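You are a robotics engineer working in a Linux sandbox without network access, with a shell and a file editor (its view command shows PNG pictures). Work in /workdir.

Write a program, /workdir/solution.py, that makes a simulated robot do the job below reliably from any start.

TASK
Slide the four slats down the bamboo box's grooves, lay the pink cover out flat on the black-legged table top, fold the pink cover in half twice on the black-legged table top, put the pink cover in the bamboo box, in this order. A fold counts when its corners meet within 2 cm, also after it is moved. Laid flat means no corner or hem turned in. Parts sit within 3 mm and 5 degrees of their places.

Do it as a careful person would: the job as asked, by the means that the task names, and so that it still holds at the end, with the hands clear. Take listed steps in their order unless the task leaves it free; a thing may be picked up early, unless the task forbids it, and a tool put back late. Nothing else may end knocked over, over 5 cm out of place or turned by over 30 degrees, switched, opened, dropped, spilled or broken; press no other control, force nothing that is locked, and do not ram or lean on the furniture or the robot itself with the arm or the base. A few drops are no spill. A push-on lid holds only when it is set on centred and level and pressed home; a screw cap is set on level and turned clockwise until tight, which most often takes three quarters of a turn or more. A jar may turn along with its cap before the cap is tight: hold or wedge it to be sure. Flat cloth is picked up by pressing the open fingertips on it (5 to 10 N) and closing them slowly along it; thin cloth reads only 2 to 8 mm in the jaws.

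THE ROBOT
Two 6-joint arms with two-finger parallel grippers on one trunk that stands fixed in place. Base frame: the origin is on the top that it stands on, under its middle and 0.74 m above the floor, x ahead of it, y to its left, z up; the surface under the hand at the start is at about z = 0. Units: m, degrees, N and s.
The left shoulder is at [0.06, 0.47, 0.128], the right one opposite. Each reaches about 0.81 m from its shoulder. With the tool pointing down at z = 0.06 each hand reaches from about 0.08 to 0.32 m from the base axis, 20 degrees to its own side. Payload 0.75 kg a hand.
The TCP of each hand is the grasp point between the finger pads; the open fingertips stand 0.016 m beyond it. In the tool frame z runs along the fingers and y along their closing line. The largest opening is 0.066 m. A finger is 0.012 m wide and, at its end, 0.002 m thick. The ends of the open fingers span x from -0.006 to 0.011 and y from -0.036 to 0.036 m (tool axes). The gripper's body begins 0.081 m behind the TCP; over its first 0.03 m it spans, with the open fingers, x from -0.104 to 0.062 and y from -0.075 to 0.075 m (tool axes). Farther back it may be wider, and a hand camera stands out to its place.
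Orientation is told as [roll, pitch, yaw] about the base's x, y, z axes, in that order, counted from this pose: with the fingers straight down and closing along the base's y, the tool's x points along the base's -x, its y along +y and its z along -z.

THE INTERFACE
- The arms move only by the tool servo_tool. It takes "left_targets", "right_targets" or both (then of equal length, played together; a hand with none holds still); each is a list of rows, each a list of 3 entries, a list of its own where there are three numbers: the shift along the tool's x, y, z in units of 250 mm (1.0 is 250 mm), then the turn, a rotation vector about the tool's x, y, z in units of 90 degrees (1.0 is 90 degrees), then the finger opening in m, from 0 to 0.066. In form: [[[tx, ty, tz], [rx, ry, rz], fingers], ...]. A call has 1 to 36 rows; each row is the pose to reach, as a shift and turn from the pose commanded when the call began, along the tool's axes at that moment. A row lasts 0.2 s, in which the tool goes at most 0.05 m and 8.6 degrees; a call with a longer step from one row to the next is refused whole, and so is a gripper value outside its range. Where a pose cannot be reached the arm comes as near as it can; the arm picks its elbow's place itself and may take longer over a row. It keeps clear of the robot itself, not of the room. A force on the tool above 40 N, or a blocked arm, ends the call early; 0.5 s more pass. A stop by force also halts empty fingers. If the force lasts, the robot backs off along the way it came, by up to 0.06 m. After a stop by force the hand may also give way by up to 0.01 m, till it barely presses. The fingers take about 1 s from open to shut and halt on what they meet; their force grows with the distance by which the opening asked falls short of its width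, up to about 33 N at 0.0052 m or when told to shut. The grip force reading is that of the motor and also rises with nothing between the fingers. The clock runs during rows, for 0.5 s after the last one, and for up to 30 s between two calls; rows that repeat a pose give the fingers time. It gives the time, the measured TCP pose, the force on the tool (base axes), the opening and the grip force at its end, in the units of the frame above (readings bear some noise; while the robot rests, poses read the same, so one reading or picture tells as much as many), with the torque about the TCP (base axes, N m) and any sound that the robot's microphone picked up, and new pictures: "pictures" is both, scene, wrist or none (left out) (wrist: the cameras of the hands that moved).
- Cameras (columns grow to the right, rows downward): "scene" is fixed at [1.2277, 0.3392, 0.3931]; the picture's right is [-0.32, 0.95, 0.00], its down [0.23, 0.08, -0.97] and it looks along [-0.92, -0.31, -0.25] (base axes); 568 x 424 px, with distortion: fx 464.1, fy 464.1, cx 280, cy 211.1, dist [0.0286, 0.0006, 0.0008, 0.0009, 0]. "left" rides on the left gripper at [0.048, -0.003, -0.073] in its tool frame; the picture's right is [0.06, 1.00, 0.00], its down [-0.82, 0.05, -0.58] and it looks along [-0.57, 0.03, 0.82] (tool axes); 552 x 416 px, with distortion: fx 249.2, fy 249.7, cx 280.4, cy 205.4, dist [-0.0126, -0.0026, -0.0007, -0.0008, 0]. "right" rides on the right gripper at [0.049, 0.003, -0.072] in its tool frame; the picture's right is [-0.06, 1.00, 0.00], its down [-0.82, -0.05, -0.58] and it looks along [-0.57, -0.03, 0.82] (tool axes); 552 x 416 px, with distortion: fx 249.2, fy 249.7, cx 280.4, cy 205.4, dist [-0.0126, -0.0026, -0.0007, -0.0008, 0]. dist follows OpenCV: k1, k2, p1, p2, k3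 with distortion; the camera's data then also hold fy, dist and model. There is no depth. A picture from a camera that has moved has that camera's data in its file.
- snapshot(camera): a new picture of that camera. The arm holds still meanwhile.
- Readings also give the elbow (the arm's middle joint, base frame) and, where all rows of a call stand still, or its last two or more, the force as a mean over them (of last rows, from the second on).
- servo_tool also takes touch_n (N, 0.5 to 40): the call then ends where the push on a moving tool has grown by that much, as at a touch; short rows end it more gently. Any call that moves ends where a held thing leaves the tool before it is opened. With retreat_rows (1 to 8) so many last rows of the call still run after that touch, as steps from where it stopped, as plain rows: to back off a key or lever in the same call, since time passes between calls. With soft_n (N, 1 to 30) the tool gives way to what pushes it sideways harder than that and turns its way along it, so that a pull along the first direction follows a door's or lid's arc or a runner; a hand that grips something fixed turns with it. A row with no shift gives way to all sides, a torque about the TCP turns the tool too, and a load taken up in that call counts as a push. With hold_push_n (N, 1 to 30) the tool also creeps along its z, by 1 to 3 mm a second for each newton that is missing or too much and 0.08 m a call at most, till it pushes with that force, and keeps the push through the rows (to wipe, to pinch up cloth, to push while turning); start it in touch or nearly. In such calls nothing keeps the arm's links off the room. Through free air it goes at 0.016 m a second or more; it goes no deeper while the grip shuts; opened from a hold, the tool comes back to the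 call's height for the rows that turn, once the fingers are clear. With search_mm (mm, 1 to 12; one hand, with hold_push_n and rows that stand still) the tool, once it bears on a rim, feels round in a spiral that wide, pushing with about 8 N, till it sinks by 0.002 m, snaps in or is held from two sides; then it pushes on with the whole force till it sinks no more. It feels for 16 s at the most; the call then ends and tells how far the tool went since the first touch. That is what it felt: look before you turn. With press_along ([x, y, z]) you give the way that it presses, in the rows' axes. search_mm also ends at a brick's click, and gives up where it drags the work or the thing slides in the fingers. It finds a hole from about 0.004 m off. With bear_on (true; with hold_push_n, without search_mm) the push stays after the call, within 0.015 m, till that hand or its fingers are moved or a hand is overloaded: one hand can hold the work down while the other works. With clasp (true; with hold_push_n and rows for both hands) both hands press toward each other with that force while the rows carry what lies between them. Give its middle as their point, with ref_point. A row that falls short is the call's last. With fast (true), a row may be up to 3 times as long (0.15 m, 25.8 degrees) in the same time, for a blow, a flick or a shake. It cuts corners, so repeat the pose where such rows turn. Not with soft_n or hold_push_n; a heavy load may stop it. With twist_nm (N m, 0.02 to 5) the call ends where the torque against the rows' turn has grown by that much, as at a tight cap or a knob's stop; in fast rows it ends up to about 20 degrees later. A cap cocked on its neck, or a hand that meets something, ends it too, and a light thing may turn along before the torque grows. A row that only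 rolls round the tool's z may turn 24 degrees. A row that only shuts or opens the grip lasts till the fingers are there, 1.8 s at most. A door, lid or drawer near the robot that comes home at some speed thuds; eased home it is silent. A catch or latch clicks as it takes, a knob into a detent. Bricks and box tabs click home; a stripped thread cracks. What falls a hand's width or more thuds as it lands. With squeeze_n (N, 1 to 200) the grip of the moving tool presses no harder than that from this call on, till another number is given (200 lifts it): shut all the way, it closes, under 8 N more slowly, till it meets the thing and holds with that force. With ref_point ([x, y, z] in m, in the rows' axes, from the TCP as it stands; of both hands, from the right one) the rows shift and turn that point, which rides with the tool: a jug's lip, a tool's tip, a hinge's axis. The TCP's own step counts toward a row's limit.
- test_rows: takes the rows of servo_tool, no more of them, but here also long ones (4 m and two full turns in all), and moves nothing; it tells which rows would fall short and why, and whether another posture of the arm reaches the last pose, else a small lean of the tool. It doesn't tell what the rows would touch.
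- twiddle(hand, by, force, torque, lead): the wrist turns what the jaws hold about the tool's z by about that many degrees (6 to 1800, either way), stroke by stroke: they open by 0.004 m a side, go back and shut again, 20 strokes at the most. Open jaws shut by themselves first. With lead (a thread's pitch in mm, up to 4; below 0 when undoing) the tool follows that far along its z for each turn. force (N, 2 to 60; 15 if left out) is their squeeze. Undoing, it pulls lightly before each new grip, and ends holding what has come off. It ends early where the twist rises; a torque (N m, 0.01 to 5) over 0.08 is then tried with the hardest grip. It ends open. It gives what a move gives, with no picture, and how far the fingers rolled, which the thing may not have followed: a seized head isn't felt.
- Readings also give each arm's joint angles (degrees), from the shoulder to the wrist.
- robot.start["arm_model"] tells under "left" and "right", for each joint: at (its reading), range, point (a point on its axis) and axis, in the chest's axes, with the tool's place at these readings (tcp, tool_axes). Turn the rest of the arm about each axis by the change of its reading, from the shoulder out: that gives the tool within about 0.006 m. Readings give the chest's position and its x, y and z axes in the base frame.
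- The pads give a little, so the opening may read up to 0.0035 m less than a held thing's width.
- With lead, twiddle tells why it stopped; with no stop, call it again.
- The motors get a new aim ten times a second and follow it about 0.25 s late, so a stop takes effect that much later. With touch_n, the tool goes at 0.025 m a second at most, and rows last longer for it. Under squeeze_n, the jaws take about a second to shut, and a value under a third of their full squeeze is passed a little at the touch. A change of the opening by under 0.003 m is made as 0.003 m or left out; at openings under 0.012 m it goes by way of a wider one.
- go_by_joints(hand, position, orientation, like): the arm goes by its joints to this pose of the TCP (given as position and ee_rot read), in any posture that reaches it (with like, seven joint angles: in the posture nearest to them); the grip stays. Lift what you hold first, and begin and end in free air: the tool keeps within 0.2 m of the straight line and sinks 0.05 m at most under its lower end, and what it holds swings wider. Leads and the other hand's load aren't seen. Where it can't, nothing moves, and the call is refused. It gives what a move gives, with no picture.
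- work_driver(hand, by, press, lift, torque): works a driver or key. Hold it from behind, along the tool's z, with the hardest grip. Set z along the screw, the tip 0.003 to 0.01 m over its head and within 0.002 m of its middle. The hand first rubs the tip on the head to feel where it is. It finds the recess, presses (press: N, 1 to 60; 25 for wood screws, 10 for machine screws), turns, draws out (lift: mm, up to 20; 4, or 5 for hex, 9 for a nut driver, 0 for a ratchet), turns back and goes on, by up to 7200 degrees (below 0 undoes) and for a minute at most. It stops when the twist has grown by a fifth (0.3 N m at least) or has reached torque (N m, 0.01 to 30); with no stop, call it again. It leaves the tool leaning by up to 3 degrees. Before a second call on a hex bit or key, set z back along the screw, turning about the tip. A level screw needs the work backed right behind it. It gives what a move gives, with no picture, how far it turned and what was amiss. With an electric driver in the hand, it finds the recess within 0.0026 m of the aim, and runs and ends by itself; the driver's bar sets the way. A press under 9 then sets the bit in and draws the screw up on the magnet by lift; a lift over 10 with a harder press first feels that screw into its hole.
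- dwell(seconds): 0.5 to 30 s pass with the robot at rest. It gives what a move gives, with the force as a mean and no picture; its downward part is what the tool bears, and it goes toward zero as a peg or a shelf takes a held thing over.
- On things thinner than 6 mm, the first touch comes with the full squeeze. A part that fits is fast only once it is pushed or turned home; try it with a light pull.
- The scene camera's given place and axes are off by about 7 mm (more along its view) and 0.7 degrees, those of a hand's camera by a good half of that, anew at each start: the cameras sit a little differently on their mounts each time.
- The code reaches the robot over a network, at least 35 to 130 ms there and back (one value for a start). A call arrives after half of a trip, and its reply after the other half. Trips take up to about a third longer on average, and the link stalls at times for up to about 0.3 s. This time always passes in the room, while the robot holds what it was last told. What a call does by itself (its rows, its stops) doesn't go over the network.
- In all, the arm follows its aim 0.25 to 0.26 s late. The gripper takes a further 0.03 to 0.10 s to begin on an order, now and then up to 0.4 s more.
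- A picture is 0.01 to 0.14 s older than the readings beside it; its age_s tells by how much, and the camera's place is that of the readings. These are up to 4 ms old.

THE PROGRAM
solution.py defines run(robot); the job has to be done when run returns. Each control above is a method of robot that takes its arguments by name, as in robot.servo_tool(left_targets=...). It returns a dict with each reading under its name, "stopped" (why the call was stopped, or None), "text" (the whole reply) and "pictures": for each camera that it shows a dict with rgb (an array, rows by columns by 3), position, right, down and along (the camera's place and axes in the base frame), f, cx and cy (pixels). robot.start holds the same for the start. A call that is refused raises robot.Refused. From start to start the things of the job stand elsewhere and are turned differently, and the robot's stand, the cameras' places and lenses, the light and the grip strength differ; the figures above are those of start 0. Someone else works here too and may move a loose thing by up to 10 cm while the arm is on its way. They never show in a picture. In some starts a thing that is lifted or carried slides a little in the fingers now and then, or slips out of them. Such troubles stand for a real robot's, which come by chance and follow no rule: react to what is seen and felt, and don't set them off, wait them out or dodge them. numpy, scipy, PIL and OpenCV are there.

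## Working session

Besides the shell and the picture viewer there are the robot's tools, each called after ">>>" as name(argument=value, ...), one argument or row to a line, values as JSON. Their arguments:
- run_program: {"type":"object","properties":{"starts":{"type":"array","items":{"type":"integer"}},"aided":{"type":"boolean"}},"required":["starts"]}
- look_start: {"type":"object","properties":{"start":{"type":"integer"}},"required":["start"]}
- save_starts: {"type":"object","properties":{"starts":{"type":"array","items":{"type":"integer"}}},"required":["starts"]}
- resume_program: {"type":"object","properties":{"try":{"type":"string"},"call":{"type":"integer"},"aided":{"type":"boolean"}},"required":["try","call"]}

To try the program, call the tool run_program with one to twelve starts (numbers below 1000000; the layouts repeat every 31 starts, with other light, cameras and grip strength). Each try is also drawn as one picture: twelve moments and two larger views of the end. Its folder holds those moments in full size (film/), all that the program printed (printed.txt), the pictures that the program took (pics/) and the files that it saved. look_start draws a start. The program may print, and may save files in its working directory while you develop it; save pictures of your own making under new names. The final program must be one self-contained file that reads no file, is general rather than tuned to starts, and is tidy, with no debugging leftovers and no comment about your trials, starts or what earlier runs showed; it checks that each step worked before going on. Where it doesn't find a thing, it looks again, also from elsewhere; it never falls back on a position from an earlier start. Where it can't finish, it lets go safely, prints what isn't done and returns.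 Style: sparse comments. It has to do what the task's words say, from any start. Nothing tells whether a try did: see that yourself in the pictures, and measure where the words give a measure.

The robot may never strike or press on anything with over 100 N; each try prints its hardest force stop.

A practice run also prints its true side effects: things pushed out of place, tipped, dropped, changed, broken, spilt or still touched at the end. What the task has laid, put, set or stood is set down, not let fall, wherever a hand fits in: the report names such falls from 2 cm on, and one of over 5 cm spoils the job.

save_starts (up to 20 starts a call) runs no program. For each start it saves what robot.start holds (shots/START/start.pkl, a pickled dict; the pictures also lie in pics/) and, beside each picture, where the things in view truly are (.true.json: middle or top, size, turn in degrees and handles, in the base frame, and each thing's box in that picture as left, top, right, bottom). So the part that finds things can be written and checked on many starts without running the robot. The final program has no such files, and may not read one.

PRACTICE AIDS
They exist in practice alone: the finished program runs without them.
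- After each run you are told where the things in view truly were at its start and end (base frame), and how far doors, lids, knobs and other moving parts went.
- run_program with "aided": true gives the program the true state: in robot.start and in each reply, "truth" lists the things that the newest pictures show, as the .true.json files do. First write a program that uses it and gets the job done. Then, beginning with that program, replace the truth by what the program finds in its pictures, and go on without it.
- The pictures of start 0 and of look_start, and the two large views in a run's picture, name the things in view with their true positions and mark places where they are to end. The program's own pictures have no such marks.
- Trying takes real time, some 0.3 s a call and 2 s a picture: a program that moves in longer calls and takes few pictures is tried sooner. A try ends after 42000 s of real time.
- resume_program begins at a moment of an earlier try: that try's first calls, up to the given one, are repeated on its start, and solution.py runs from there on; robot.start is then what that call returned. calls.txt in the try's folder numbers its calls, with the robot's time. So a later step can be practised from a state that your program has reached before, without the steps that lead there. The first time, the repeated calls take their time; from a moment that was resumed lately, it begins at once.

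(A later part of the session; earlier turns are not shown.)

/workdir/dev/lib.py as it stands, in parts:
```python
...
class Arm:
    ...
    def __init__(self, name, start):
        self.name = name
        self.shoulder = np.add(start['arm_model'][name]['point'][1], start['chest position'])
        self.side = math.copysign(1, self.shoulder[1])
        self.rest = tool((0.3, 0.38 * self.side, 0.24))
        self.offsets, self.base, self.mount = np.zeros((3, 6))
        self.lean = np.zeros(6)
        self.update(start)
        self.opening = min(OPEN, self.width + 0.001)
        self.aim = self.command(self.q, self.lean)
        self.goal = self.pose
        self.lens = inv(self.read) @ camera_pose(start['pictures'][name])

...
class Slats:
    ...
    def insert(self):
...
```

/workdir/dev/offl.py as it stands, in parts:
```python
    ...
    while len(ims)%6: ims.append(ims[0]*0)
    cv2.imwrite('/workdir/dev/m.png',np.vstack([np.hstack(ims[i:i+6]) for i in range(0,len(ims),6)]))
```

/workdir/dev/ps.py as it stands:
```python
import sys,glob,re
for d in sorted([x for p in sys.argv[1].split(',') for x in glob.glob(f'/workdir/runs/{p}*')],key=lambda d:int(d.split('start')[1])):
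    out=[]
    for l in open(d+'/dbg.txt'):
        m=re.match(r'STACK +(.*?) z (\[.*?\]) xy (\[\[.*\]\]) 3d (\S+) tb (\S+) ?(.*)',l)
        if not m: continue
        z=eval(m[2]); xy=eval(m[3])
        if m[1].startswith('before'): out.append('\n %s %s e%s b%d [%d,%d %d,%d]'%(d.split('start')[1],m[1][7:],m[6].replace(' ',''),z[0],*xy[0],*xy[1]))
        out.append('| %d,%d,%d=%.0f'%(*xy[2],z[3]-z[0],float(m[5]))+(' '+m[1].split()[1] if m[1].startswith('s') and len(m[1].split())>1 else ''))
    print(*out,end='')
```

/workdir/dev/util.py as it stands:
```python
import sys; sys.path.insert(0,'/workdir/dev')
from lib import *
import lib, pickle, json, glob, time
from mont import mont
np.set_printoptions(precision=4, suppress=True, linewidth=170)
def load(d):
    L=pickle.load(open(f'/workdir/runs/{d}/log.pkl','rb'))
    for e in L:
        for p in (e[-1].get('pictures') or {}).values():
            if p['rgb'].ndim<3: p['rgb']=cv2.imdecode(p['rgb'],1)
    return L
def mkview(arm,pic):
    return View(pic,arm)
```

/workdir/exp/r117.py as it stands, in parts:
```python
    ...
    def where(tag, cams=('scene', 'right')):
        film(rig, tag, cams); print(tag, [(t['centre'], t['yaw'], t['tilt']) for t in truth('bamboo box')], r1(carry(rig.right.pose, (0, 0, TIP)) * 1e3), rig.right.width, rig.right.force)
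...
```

```bash
cd /workdir && cat dev/fs.py; cat > dev/gapst.py <<'EOF'
import pickle,numpy as np
np.set_printoptions(precision=1,suppress=True,linewidth=200)
S=pickle.load(open('/workdir/dev/gapset.pkl','rb'))
for run in ('073','078','081','082'):
  for tag in ('fold2','end'):
    R=[]
    for x in S:
        if x['tag']==tag and x['name'].startswith(run):
            t=x['truth'][np.argsort(x['truth'][:,2])][:,:2]*1e3
            R.append([*(t[1]-t[0]),*(t[2]-t[3]),*((t[0]+t[1]-t[2]-t[3])/2)])
    R=np.array(R); print(run,tag,len(R),'B1-A1, B2-A2, low-up',R.mean(0),R.std(0))
EOF
python3 dev/gapst.py
```

```text
"""fs.py RUNPREFIX [q]: per cycle, fold offsets by truth (layers ordered bottom..top) with the estimates"""
import sys,glob,re,ast,numpy as np,itertools
np.set_printoptions(precision=1,suppress=True,linewidth=200)
A={}
for d in sorted([x for p in sys.argv[1].split(',') for x in glob.glob(f'/workdir/runs/{p}*')],key=lambda d:(d.split('/')[-1][:3],int(d.split('start')[1]))):
    out=[]; o=None; name=d.split('/')[-1].replace('start',''); lines=[]; lays=''; var=''
    for l in open(d+'/dbg.txt'):
        l=l.replace('np.float64','')
        if l.startswith('FETCH'): lays+='f'
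        if l.startswith('LAID'): lays+='L'
        if l.startswith('SLIPPED'): out.append('SLIP')
        if l.startswith('VARIANT'): var=l.split()[1]
        if l.startswith('  STOP') and 'passed its limit' in l: out.append('STOP')
        if l.startswith('FOLDED'): e=ast.literal_eval(l[l.index('['):]); out.append('~%d,%d %d,%d'%tuple(np.round(e))); A.setdefault('est'+l[7],[]).append(e)
        if l.startswith('GAP'): out.append('~'+l.split()[1])
        m=re.match(r'TRUE (\S+) (\[\[.*\]\]) (\S+)',l)
        if not m: continue
        tag,c=m[1],np.array(ast.literal_eval(m[2]))
        if tag.startswith('flat'):
            m=c.mean(0); o=np.argsort([(np.degrees(np.arctan2(*(p-m)[1::-1]))-90)%360 for p in c])
            if any('|' in x for x in out): lines.append(out); out=[]
        elif o is None: continue
        elif tag=='fold1':
            c=c[o]; u=(c[0]-c[1])[:2]/np.linalg.norm((c[0]-c[1])[:2]); R=np.array([[u[1],-u[0]],u]); e=np.r_[R@(c[3]-c[0])[:2],R@(c[2]-c[1])[:2]]
            out.append(var+' '+lays+' | 1: L%d,%d R%d,%d'%tuple(e.round())); lays=''; A.setdefault('1 '+var,[]).append(e)
        elif tag=='turned': c=c[o]; e=np.r_[(c[3]-c[0])[:2],(c[2]-c[1])[:2]]; A.setdefault('t',[]).append(e)
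        elif tag in('fold2','end'):
            c=c[o][[0,3,2,1]]; e=c[1:]-c[0]; sp=max(np.linalg.norm((a-b)[:2]) for a,b in itertools.combinations(c,2))
            out.append(f'| {tag[0] if tag!="fold2" else 2}: '+' '.join('%d,%d'%tuple(x[:2]) for x in e)+f' [{sp:.0f}]'); A.setdefault(tag+' '+var,[]).append(np.r_[e[:,:2].ravel(),sp])
    if len(sys.argv)<3:
        for x in lines+[out+[lays]]: print(name,' '.join(x))
for k,v in sorted(A.items()):
    v=np.array(v); med=np.median(v,0); print(k,len(v),'med',med,'sd',np.sqrt(np.minimum((v-med)**2,15**2).mean(0)))
073 fold2 19 B1-A1, B2-A2, low-up [ -3.9   3.3 -11.4   1.   -1.7   1.3] [3.  5.3 3.5 2.4 3.3 5.2]
073 end 17 B1-A1, B2-A2, low-up [ -8.8   2.8 -11.1   1.6  -2.9   2.6] [3.5 5.2 4.1 2.8 1.9 6.3]
078 fold2 6 B1-A1, B2-A2, low-up [ -4.7   1.  -10.5   1.   -0.8  -0.2] [2.9 2.2 3.  2.9 5.1 2.1]
078 end 6 B1-A1, B2-A2, low-up [-10.8   1.5 -10.7   4.5  -1.2   3.8] [2.  5.1 3.9 2.1 4.4 3.4]
081 fold2 8 B1-A1, B2-A2, low-up [ -2.9   1.8 -11.4   2.4  -1.5   1.7] [2.7 3.9 3.9 1.3 3.  3.3]
081 end 8 B1-A1, B2-A2, low-up [ -6.5   0.9 -11.9   3.6  -1.7   2.6] [3.6 6.3 3.4 1.2 1.9 4. ]
082 fold2 28 B1-A1, B2-A2, low-up [ -2.5   0.6 -11.6  -0.2   1.   -2.9] [2.  3.1 3.5 3.5 3.3 3.6]
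082 end 26 B1-A1, B2-A2, low-up [ -8.7  -2.4 -10.9   3.5   0.8   0.6] [3.  4.4 3.6 3.1 3.  6.2]
```

```bash
cd /workdir && cat > dev/gapmc.py <<'EOF'
import pickle,numpy as np
np.set_printoptions(precision=1,suppress=True,linewidth=200)
S=pickle.load(open('/workdir/dev/gapset.pkl','rb'))
R=[]
for x in S:
    if x['tag']=='end':
        t=x['truth'][np.argsort(x['truth'][:,2])][:,:2]*1e3; R.append((t[:3]-t[3]).ravel())
R=np.array(R); print(len(R),R.mean(0),R.std(0)); print(np.corrcoef(R.T))
g=np.random.default_rng(0); X=g.multivariate_normal(R.mean(0),np.cov(R.T),200000).reshape(-1,3,2); X=np.concatenate([X,0*X[:,:1]],1)
true=np.linalg.norm(X[:,:,None]-X[:,None],axis=3).max((1,2))
D=X[:,:,None]-X[:,None]; cov=(D>-2).all(3); cov[:,range(4),range(4)]=False
cov&=D.sum(3)>0
vis=~cov.any(2); vis[:,3]=True
Y=np.where(vis[...,None],X+g.normal(0,1,X.shape)-[0.7,0.7],0); Y[:,3]=0
E=np.abs(Y[:,:,None]-Y[:,None])
print('raw fail',(true>20).mean())
for name,m in (('plain',np.linalg.norm(E,axis=3)),('y+4',np.linalg.norm(E+[0,4],axis=3)),('y*1.3',np.linalg.norm(E*[1,1.3],axis=3)),('y*1.5',np.linalg.norm(E*[1,1.5],axis=3))):
    m=m.max((1,2)); print(name,[ '%d: redo %.0f%% miss %.1f%%'%(L,100*(m>=L).mean(),100*(true[m<L]>20).mean()) for L in (20,19,18,17,16,15,14)])
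EOF
python3 dev/gapmc.py
```

```text
59 [ -2.1   3.1 -10.6   3.1 -11.1   3.1] [3.9 6.5 3.3 6.3 3.7 2.8]
[[ 1.  -0.1  0.6 -0.3  0.3  0.2]
 [-0.1  1.  -0.1  0.6  0.2  0. ]
 [ 0.6 -0.1  1.  -0.3  0.3  0.2]
 [-0.3  0.6 -0.3  1.   0.5  0. ]
 [ 0.3  0.2  0.3  0.5  1.  -0.2]
 [ 0.2  0.   0.2  0.  -0.2  1. ]]
raw fail 0.093075
plain ['20: redo 8% miss 3.5%', '19: redo 12% miss 2.7%', '18: redo 18% miss 2.3%', '17: redo 25% miss 2.0%', '16: redo 33% miss 1.7%', '15: redo 43% miss 1.4%', '14: redo 54% miss 1.2%']
y+4 ['20: redo 18% miss 2.2%', '19: redo 24% miss 1.9%', '18: redo 32% miss 1.6%', '17: redo 41% miss 1.4%', '16: redo 51% miss 1.2%', '15: redo 62% miss 1.1%', '14: redo 72% miss 1.0%']
y*1.3 ['20: redo 15% miss 2.3%', '19: redo 20% miss 2.0%', '18: redo 26% miss 1.7%', '17: redo 33% miss 1.5%', '16: redo 41% miss 1.3%', '15: redo 51% miss 1.2%', '14: redo 60% miss 1.1%']
y*1.5 ['20: redo 20% miss 2.0%', '19: redo 25% miss 1.7%', '18: redo 31% miss 1.5%', '17: redo 38% miss 1.3%', '16: redo 47% miss 1.2%', '15: redo 55% miss 1.1%', '14: redo 64% miss 1.0%']
```

```bash
cd /workdir && head -40 dev/al0.py dev/al1.py dev/al2.py | cut -c1-220; ls -t exp | head -12; cat exp/p1.py | cut -c1-200; python3 dev/ps.py 082 | tail -40
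```

```text
==> dev/al0.py <==
"""collect the watch cases of runs: al0.py OUT RUN..."""
import sys,pickle,cv2,numpy as np
sys.path.insert(0,'dev'); import replay
cv2.setNumThreads(1)
out=[]
for run in sys.argv[2:]:
    ns,robot=replay.space(run); S=ns['Slats']; w0,o0=S.watch,S.outline; last={}
    def outline(self,box,*a,**k):
        last['box']=box; return o0(self,box,*a,**k)
    def watch(self):
        e=w0(self); b=last['box']; v=b.view; T=b.T@ns['inv'](self.box)@self.taker.pose@self.held
        ts=[t for t in ns['truth']('side slat') if t['centre'][1]<-0.2 and np.linalg.norm(np.subtract(t['centre'][:2],self.seat[:2,3]))<0.05]; tb=ns['truth']('bamboo box')
        err=float((np.subtract(ts[0]['centre'],tb[0]['centre'])-(T[:3,3]-b.T[:3,3]))[:2]@T[:2,0]) if ts and tb else np.nan
        out.append(dict(run=run,i=robot.i,n=len(self.site.walls),first=sys._getframe(1).f_code.co_name=='insert' and e.mean()>0,ends=e,err=err,T=T,box=b.T,view=dict(png=cv2.imencode('.png',v.rgb)[1],T=v.T,K=v.K,dist=v.di
        if not out[-1]['first']: out.pop()
        return e
    S.watch,S.outline=watch,outline
    def stop(*a,**k): raise replay.Done()
    ns['mark']=lambda *a,**k:None; ns['Cloth'].__init__=stop
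    try: replay.go(ns,robot)
    except Exception as e: print(run,'ERR',repr(e)[:80])
    print(run,len(out),flush=True)
pickle.dump(out,open(sys.argv[1],'wb'))

==> dev/al1.py <==
import sys,pickle
sys.path.insert(0,'dev')
from lib import *
np.set_printoptions(precision=2,suppress=True,linewidth=200)
C=pickle.load(open('dev/al_a.pkl','rb'))+pickle.load(open('dev/al_b.pkl','rb'))
def view(x):
    v=View.__new__(View); v.rgb=cv2.imdecode(x['png'],1); v.T,v.K,v.dist=x['T'],x['K'],x['dist']
    v.hidden=cv2.imdecode(x['hidden'],0).astype(np.float32); v.image=cv2.GaussianBlur(v.rgb.astype(np.float32),(0,0),0.7); v.height,v.width=v.rgb.shape[:2]; return v
if __name__=='__main__':
    xs=np.arange(-0.025,0.0251,0.0005); R={}
    for c in C:
        v=view(c['view']); T=c['T']; sh=slat_shape(v,T,c['box']); k=np.abs(sh.D[:,0])<0.5; sh.P,sh.D=sh.P[k],sh.D[k]
        m=edge_strength(v,sh,np.array([T@shift(x) for x in xs])); b=xs[m.argmax()]
        second=m[np.abs(xs-b)>0.004].max(); near=m[np.abs(xs)<0.0021].max()
        kind='side' if abs(T[0,0])<0.5 else ('far' if T[1,3]<-0.4 else 'near')
        R.setdefault(kind,[]).append((b*1e3,m.max(),second/m.max(),near/m.max(),c['err']*1e3))
        if abs(b)>0.0026 or abs(c['err'])>0.003: print(c['run'],c['i'],kind,np.array(R[kind][-1]),c['ends']*1e3)
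    for k,v in R.items():
        v=np.array(v); print(k,len(v)); print(np.nanpercentile(v,[0,5,50,95,100],axis=0))

==> dev/al2.py <==
import sys
sys.path.insert(0,'dev')
from al1 import *
import types
xs=np.arange(-0.025,0.0251,0.0005); R={}
for c in C:
    v=view(c['view']); box=types.SimpleNamespace(view=v,T=c['box']); T0=c['T']
    kind='side' if abs(T0[0,0])<0.5 else ('far' if T0[1,3]<-0.4 else 'near')
    for d in (0,-0.007,0.007,-0.015,0.015):
        T=T0@shift(d); slips=[(r,p) for r in np.arange(-0.004,0.0041,0.001) for p in np.arange(-3,3.1,0.5)]
        fit,_=Slats.outline(None,box,T,slips)
        out=[fit.score]
        for F in (fit.T,T@nudge(gap(T,fit.T)*[1,0,1,0,1,0])):
            sh=slat_shape(v,F); k=np.abs(sh.D[:,0])<0.5; sh.P,sh.D=sh.P[k],sh.D[k]
            b=xs[edge_strength(v,sh,np.array([F@shift(x) for x in xs])).argmax()]; b*=abs(b)>0.004
            out.append(abs(gap(T0,F@shift(b))[0])*1e3)
        R.setdefault((kind,abs(d)),[]).append(out)
for k,v in sorted(R.items()):
    v=np.array(v); print(k,len(v),'score',np.percentile(v[:,0],[0,10,50]),'>4mm',(v[:,1:]>4).sum(0),'p50/90',np.percentile(v[:,1:],[50,90],axis=0).T.ravel())
quiet.py
k5.py
k4.py
k3.py
k2.py
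kk.py
k1.py
k0.py
loop.py
inject.py
where.py
r117.py
def stack(rig, tag):
    rig.robot.snapshot(camera='scene')
    c = truth_now() * 1e3; c = c[np.argsort(c[:, 2])]
    print(tag, 'z', c[:, 2].round().astype(int).tolist(), 'xy', (c[1:, :2] - c[0, :2]).round().astype(int).tolist(), '3d %.1f' % np.linalg.norm(c[:, None] - c, axis=2).max())
    return c / 1e3
def go(rig, site, extra):
    cloth = Cloth(rig, site); cloth.lane = extra['lane']; arm = cloth.taker
    rig.move({cloth.giver: cloth.giver.rest})
    c = stack(rig, 'start')
    for inset, push in ((0.0, 5), (0.0, 15), (0.02, 10), (0.045, 10), (0.0, 25)):
        p = flat(c[3]) + (inset + 0.004) * unit((1, 1, 0))
        T = lambda z: reaching(arm, p + z * UP, 45)
        rig.move({arm: [T(0.1), T(0.045)]}, grip=0.0); rig.settle({arm: T(0.045)}, 0.0015, tries=3)
        rig.move({arm: T(0.022)}, step=0.004)
        rig.move({arm: T(0.022)}, hold=12, trust=0, hold_push_n=push)
        stack(rig, '  under %.0f' % (carry(arm.pose, (0, 0, TIP))[2] * 1e3))
        rig.move({arm: T(0.08)}, step=0.006, hold=3)
        c = stack(rig, 'pat %g %g' % (inset, push))

 133 18 e[1.0,2.6] b4 [-2,-2 -7,2] | 4,2,21=22 | 3,2,18=18 | 2,1,18=18 | 2,1,17=17 
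 133 26 e[1.1,1.0] b12 [-8,-8 -12,-2] | 0,-2,20=20 | -1,-4,19=19 | -1,-4,19=19 | -2,-4,19=20
 134 18 e[2.3,-4.5] b5 [-4,0 -10,11] | 3,6,21=22 | 3,5,18=19 | 3,5,17=18 | 2,3,15=15 
 134 26 e[0.1,-4.0] b15 [-9,4 -14,19] | 0,13,17=21 | 0,12,18=22 | 0,11,17=20 | 0,11,17=20 
 134 18 e[1.5,-4.3] b3 [-2,6 -1,0] | 5,-1,23=24 | 5,-2,21=22 | 5,-2,20=21 | 4,-3,20=21 
 134 26 e[-1.6,-3.7] b12 [-4,6 -3,-1] | 4,-4,19=20 | 4,-4,19=20 | 4,-5,19=20 | 2,-5,18=19
 135 18 e[4.2,-3.5] b3 [-3,5 -7,1] | 8,4,17=19 | 7,3,17=19 | 7,2,17=18 | 4,2,15=16 
 135 26 e[6.8,-2.1] b12 [-12,-1 -10,-5] | 3,-5,17=18 | 3,-5,17=18 | 3,-7,17=19 | 3,-8,17=19
 136 18 e[-5.4,3.2] b4 [-4,-2 -11,6] | 0,0,24=24 | -1,1,18=18 | -2,-1,18=18 | -1,-2,18=18 
 136 26 e[-10.3,1.5] b13 [-17,0 -19,10] | -10,1,18=21 | -10,2,18=21 | -11,1,18=21 | -11,0,18=21
 137 18 e[-2.7,1.3] b3 [1,-1 -12,3] | 3,4,25=26 | 3,4,23=24 | 1,2,19=19 | 1,2,19=19 
 137 26 e[0.6,2.1] b12 [-8,-4 -14,0] | 1,-2,19=19 | 1,-2,18=18 | 0,-3,17=17 | -1,-4,16=16
 138 18 e[-0.0,0.1] b3 [-3,-2 -16,4] | -2,8,27=28 | -2,8,21=23 | -3,7,20=21 | -5,5,19=20 
 138 26 e[1.1,1.6] b12 [-8,-4 -14,1] | -1,2,19=19 | -1,1,19=19 | 0,0,19=19 | -1,-1,18=18
 139 18 e[-3.0,-2.2] b4 [-5,0 -9,3] | -1,0,21=21 | -1,0,19=19 | 0,1,18=18 | -2,0,17=17 
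 139 26 e[-6.6,-2.1] b12 [-10,1 -12,2] | 0,-3,19=19 | 0,-3,19=19 | 0,-3,18=18 | 0,-5,18=19
 140 18 e[3.5,-0.3] b4 [2,7 1,-1] | 7,3,23=24 | 7,3,18=20 | 6,2,17=18 | 5,1,18=19 
 140 26 e[0.9,0.7] b12 [-7,-1 -2,-12] | 1,-13,18=22 | 1,-12,17=21 | 2,-12,17=21 | 1,-12,17=21
 141 18 e[-5.6,-2.4] b3 [-3,0 -10,3] | 5,0,24=24 | 4,-1,19=19 | 4,-2,17=18 | 4,-3,17=18 
 141 26 e[-5.9,0.6] b12 [-8,-1 -10,0] | 5,-4,20=21 | 6,-6,19=21 | 5,-7,18=20
 142 18 e[-0.6,-1.9] b3 [-1,-4 -9,1] | 4,5,24=25 | 3,5,20=21 | 4,4,19=20 | 3,4,18=19 
 142 26 e[-7.3,-6.3] b12 [-5,-6 -10,1] | 4,1,19=19 | 4,0,18=18 | 4,-1,18=18 | 4,-2,18=18
 143 18 e[-2.4,-2.3] b4 [-2,0 -6,2] | 1,5,20=21 | 2,5,18=19 | 1,5,18=19 | 1,3,19=19 
 143 26 e[1.7,-1.5] b12 [-9,-11 -11,-9] | -3,-9,20=22 | -4,-9,18=20 | -4,-10,18=21 | -4,-10,18=21
 144 18 e[-3.4,-6.1] b4 [-5,1 -3,2] | 9,0,24=26 | 7,-1,18=19 | 7,-2,17=18 | 6,-4,16=18 
 144 26 e[-4.7,-3.7] b12 [-8,-3 -7,-5] | 4,-10,18=21 | 4,-11,17=21
```

```bash
cd /workdir && cat > dev/offseq.py <<'EOF'
import sys; sys.path.insert(0,'/workdir/dev')
from offl import *
ims=[]
for d in sys.argv[1:]:
    fs=sorted(glob.glob(f'/workdir/runs/{d}/pics/*.json'),key=lambda f:int(os.path.basename(f).split('_')[0]))
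    for f in fs:
        p=json.load(open(f)); n=int(os.path.basename(f).split('_')[0])
        if n<200 or 'scene' in f or 'left' in f: continue
        im=cv2.imread(f[:-5]+'.png')
        if p['position'][2]<0.22: im=im[50:240,150:402]
        im=cv2.resize(im,(184,139),interpolation=cv2.INTER_AREA); cv2.putText(im,str(n),(2,12),0,0.4,(0,255,255)); ims.append(im)
while len(ims)%9: ims.append(ims[0]*0)
cv2.imwrite('/workdir/dev/m.png',np.vstack([np.hstack(ims[i:i+9]) for i in range(0,len(ims),9)]))
EOF
python3 dev/offseq.py 083_start152
```

```text
(no output)
```

View /workdir/dev/m.png

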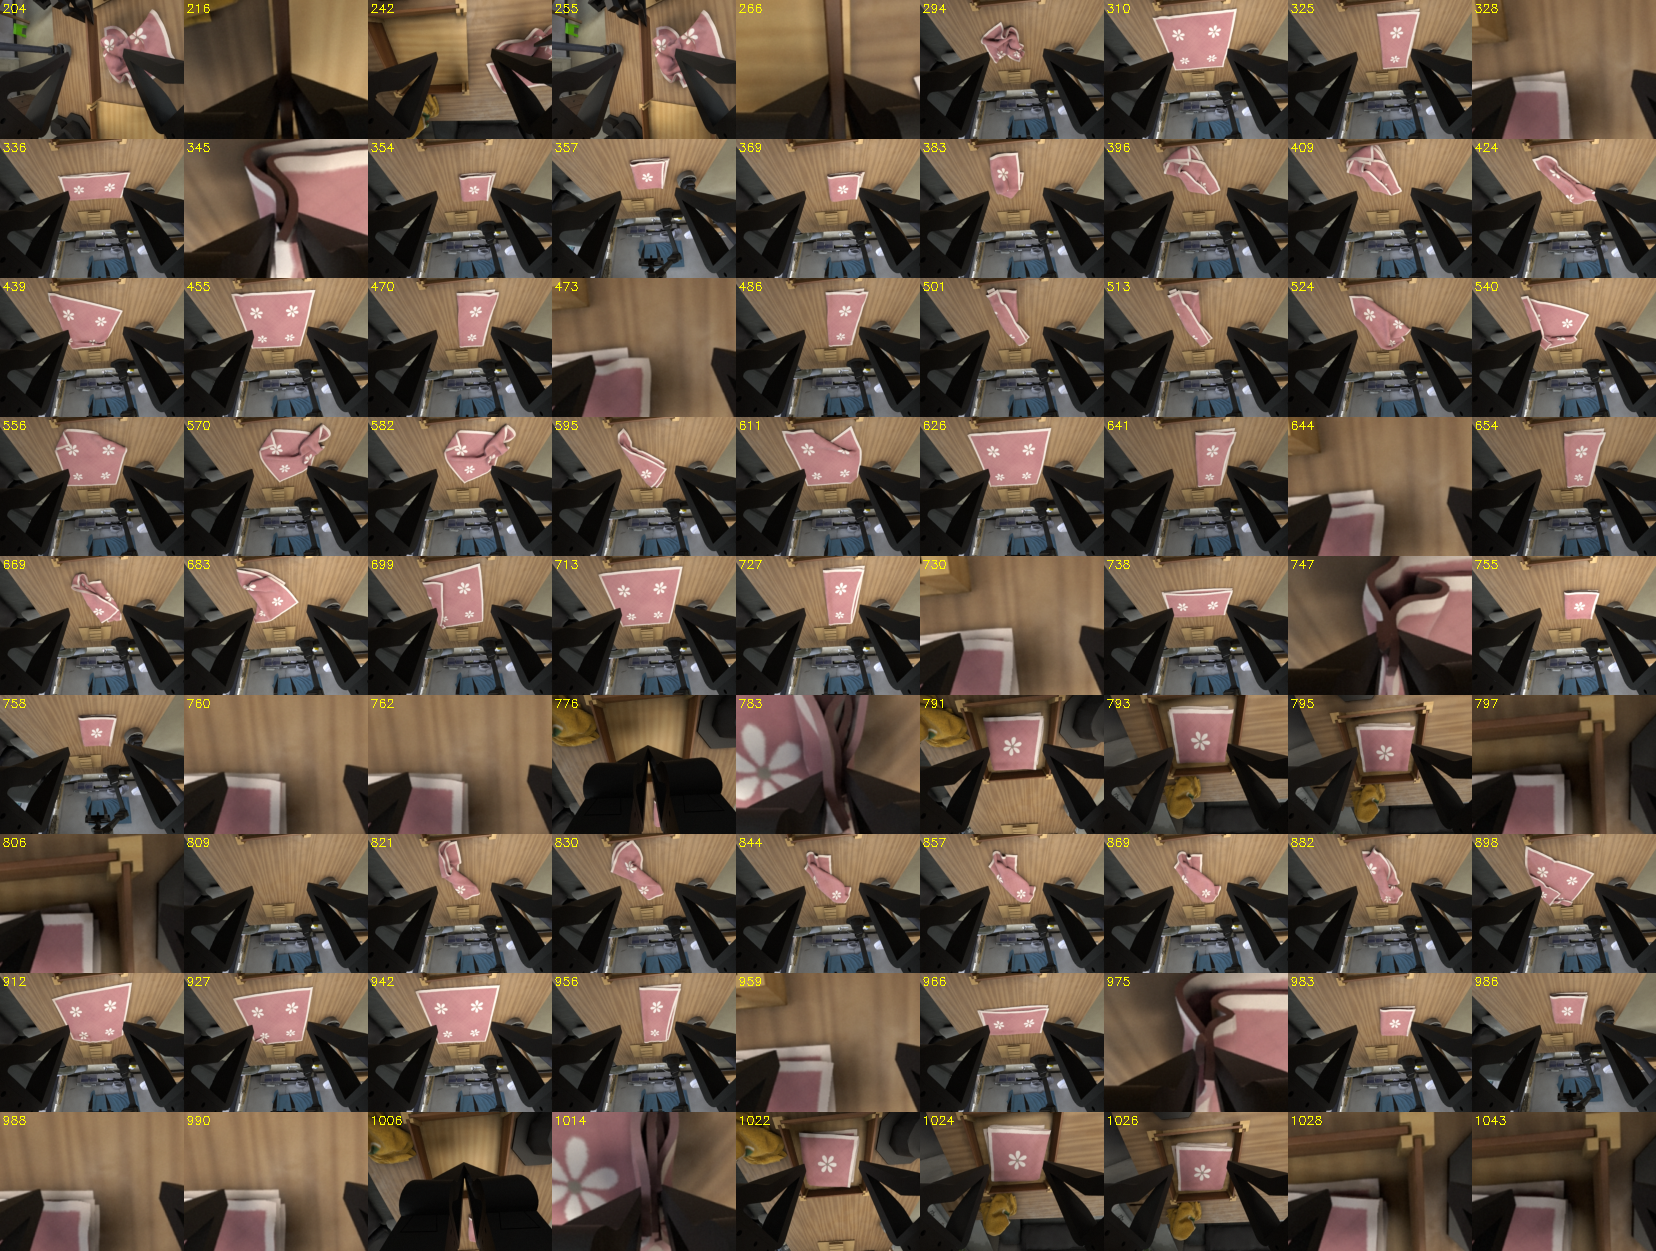

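```bash
cd /workdir && cat > dev/corr.py <<'EOF'
import sys,glob,ast,os,numpy as np
np.set_printoptions(precision=2,suppress=True,linewidth=200)
for fold in '12':
    pairs=[]
    for run in sorted({os.path.basename(d)[:3] for d in glob.glob('/workdir/runs/0[5-8]*')}):
        E={}
        for d in glob.glob(f'/workdir/runs/{run}_*'):
            if not os.path.exists(d+'/dbg.txt'): continue
            for l in open(d+'/dbg.txt'):
                if l.startswith('FOLDED '+fold):
                    try: e=np.array(ast.literal_eval(l[l.index('['):]),float)
                    except Exception: continue
                    if e.shape==(4,) and np.abs(e).max()<30: E.setdefault(d,[]).append(e)
        allv=[e for v in E.values() for e in v]
        if len(E)<4: continue
        m=np.median(allv,0); n=0
        for v in E.values():
            for a,b in zip(v,v[1:]): pairs.append((a-m,b-m)); n+=1
        print(fold,run,len(allv),n,m,np.std(allv,0))
    P=np.array(pairs); print('corr',[round(np.corrcoef(P[:,0,k],P[:,1,k])[0,1],2) for k in range(4)],len(P))
EOF
python3 dev/corr.py
```

```text
1 051 32 24 [4.15 8.1  1.4  8.25] [4.62 2.4  5.05 2.12]
1 053 24 18 [6.7  2.85 1.85 8.05] [4.8  2.29 4.17 3.4 ]
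1 054 33 25 [4.7 2.7 1.7 7.5] [4.47 2.78 4.78 2.53]
1 055 34 24 [ 2.9   4.55 -0.25  7.9 ] [5.29 2.81 3.48 2.32]
1 056 8 0 [-1.15  3.85  0.35  7.75] [2.74 3.41 5.76 1.6 ]
1 057 8 0 [-1.75  4.15 -1.45  7.05] [3.75 4.43 8.66 2.05]
1 058 12 2 [-0.05  5.8  -1.85  6.05] [2.78 2.59 2.59 2.12]
1 073 31 23 [ 5.3  5.2 -2.   9.6] [5.81 3.74 5.94 2.41]
1 078 7 1 [ 0.   3.9 -1.4  8.3] [2.05 2.75 5.28 1.17]
1 081 9 1 [1.1 3.3 0.3 6.4] [4.37 3.54 2.6  1.43]
1 082 17 5 [0.3 4.4 0.6 8.7] [3.85 2.34 4.97 2.16]
corr [np.float64(0.06), np.float64(0.03), np.float64(-0.11), np.float64(-0.18)] 123
2 051 31 23 [ 0.2  6.7  7.3 -3. ] [3.62 2.14 2.9  5.27]
2 053 24 18 [ 5.45  5.95 10.95 -3.3 ] [2.97 1.39 4.44 5.68]
2 054 32 24 [-1.7  7.   4.2 -3.3] [4.88 1.68 4.55 4.85]
2 055 29 19 [-0.6  6.4  4.6 -0.2] [2.88 1.53 3.85 6.23]
2 056 8 0 [-2.55  6.2   3.65 -1.9 ] [4.56 2.75 4.24 6.68]
2 057 8 0 [-1.3   7.05  3.3   3.15] [3.63 1.23 4.86 9.02]
2 058 12 2 [ 0.05  6.5   7.5  -3.  ] [3.02 1.55 1.75 2.81]
2 073 19 11 [ 2.4  7.1  8.2 -2.4] [2.92 1.2  3.26 5.48]
2 078 6 0 [0.8  6.5  9.3  0.45] [3.86 1.33 3.25 2.07]
2 081 9 1 [ 1.7  7.1  7.8 -2. ] [2.01 1.31 5.27 5.17]
2 082 15 3 [0.3 6.7 6.2 2.9] [3.36 1.4  2.17 5.09]
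corr [np.float64(-0.11), np.float64(0.05), np.float64(-0.12), np.float64(0.06)] 101
```

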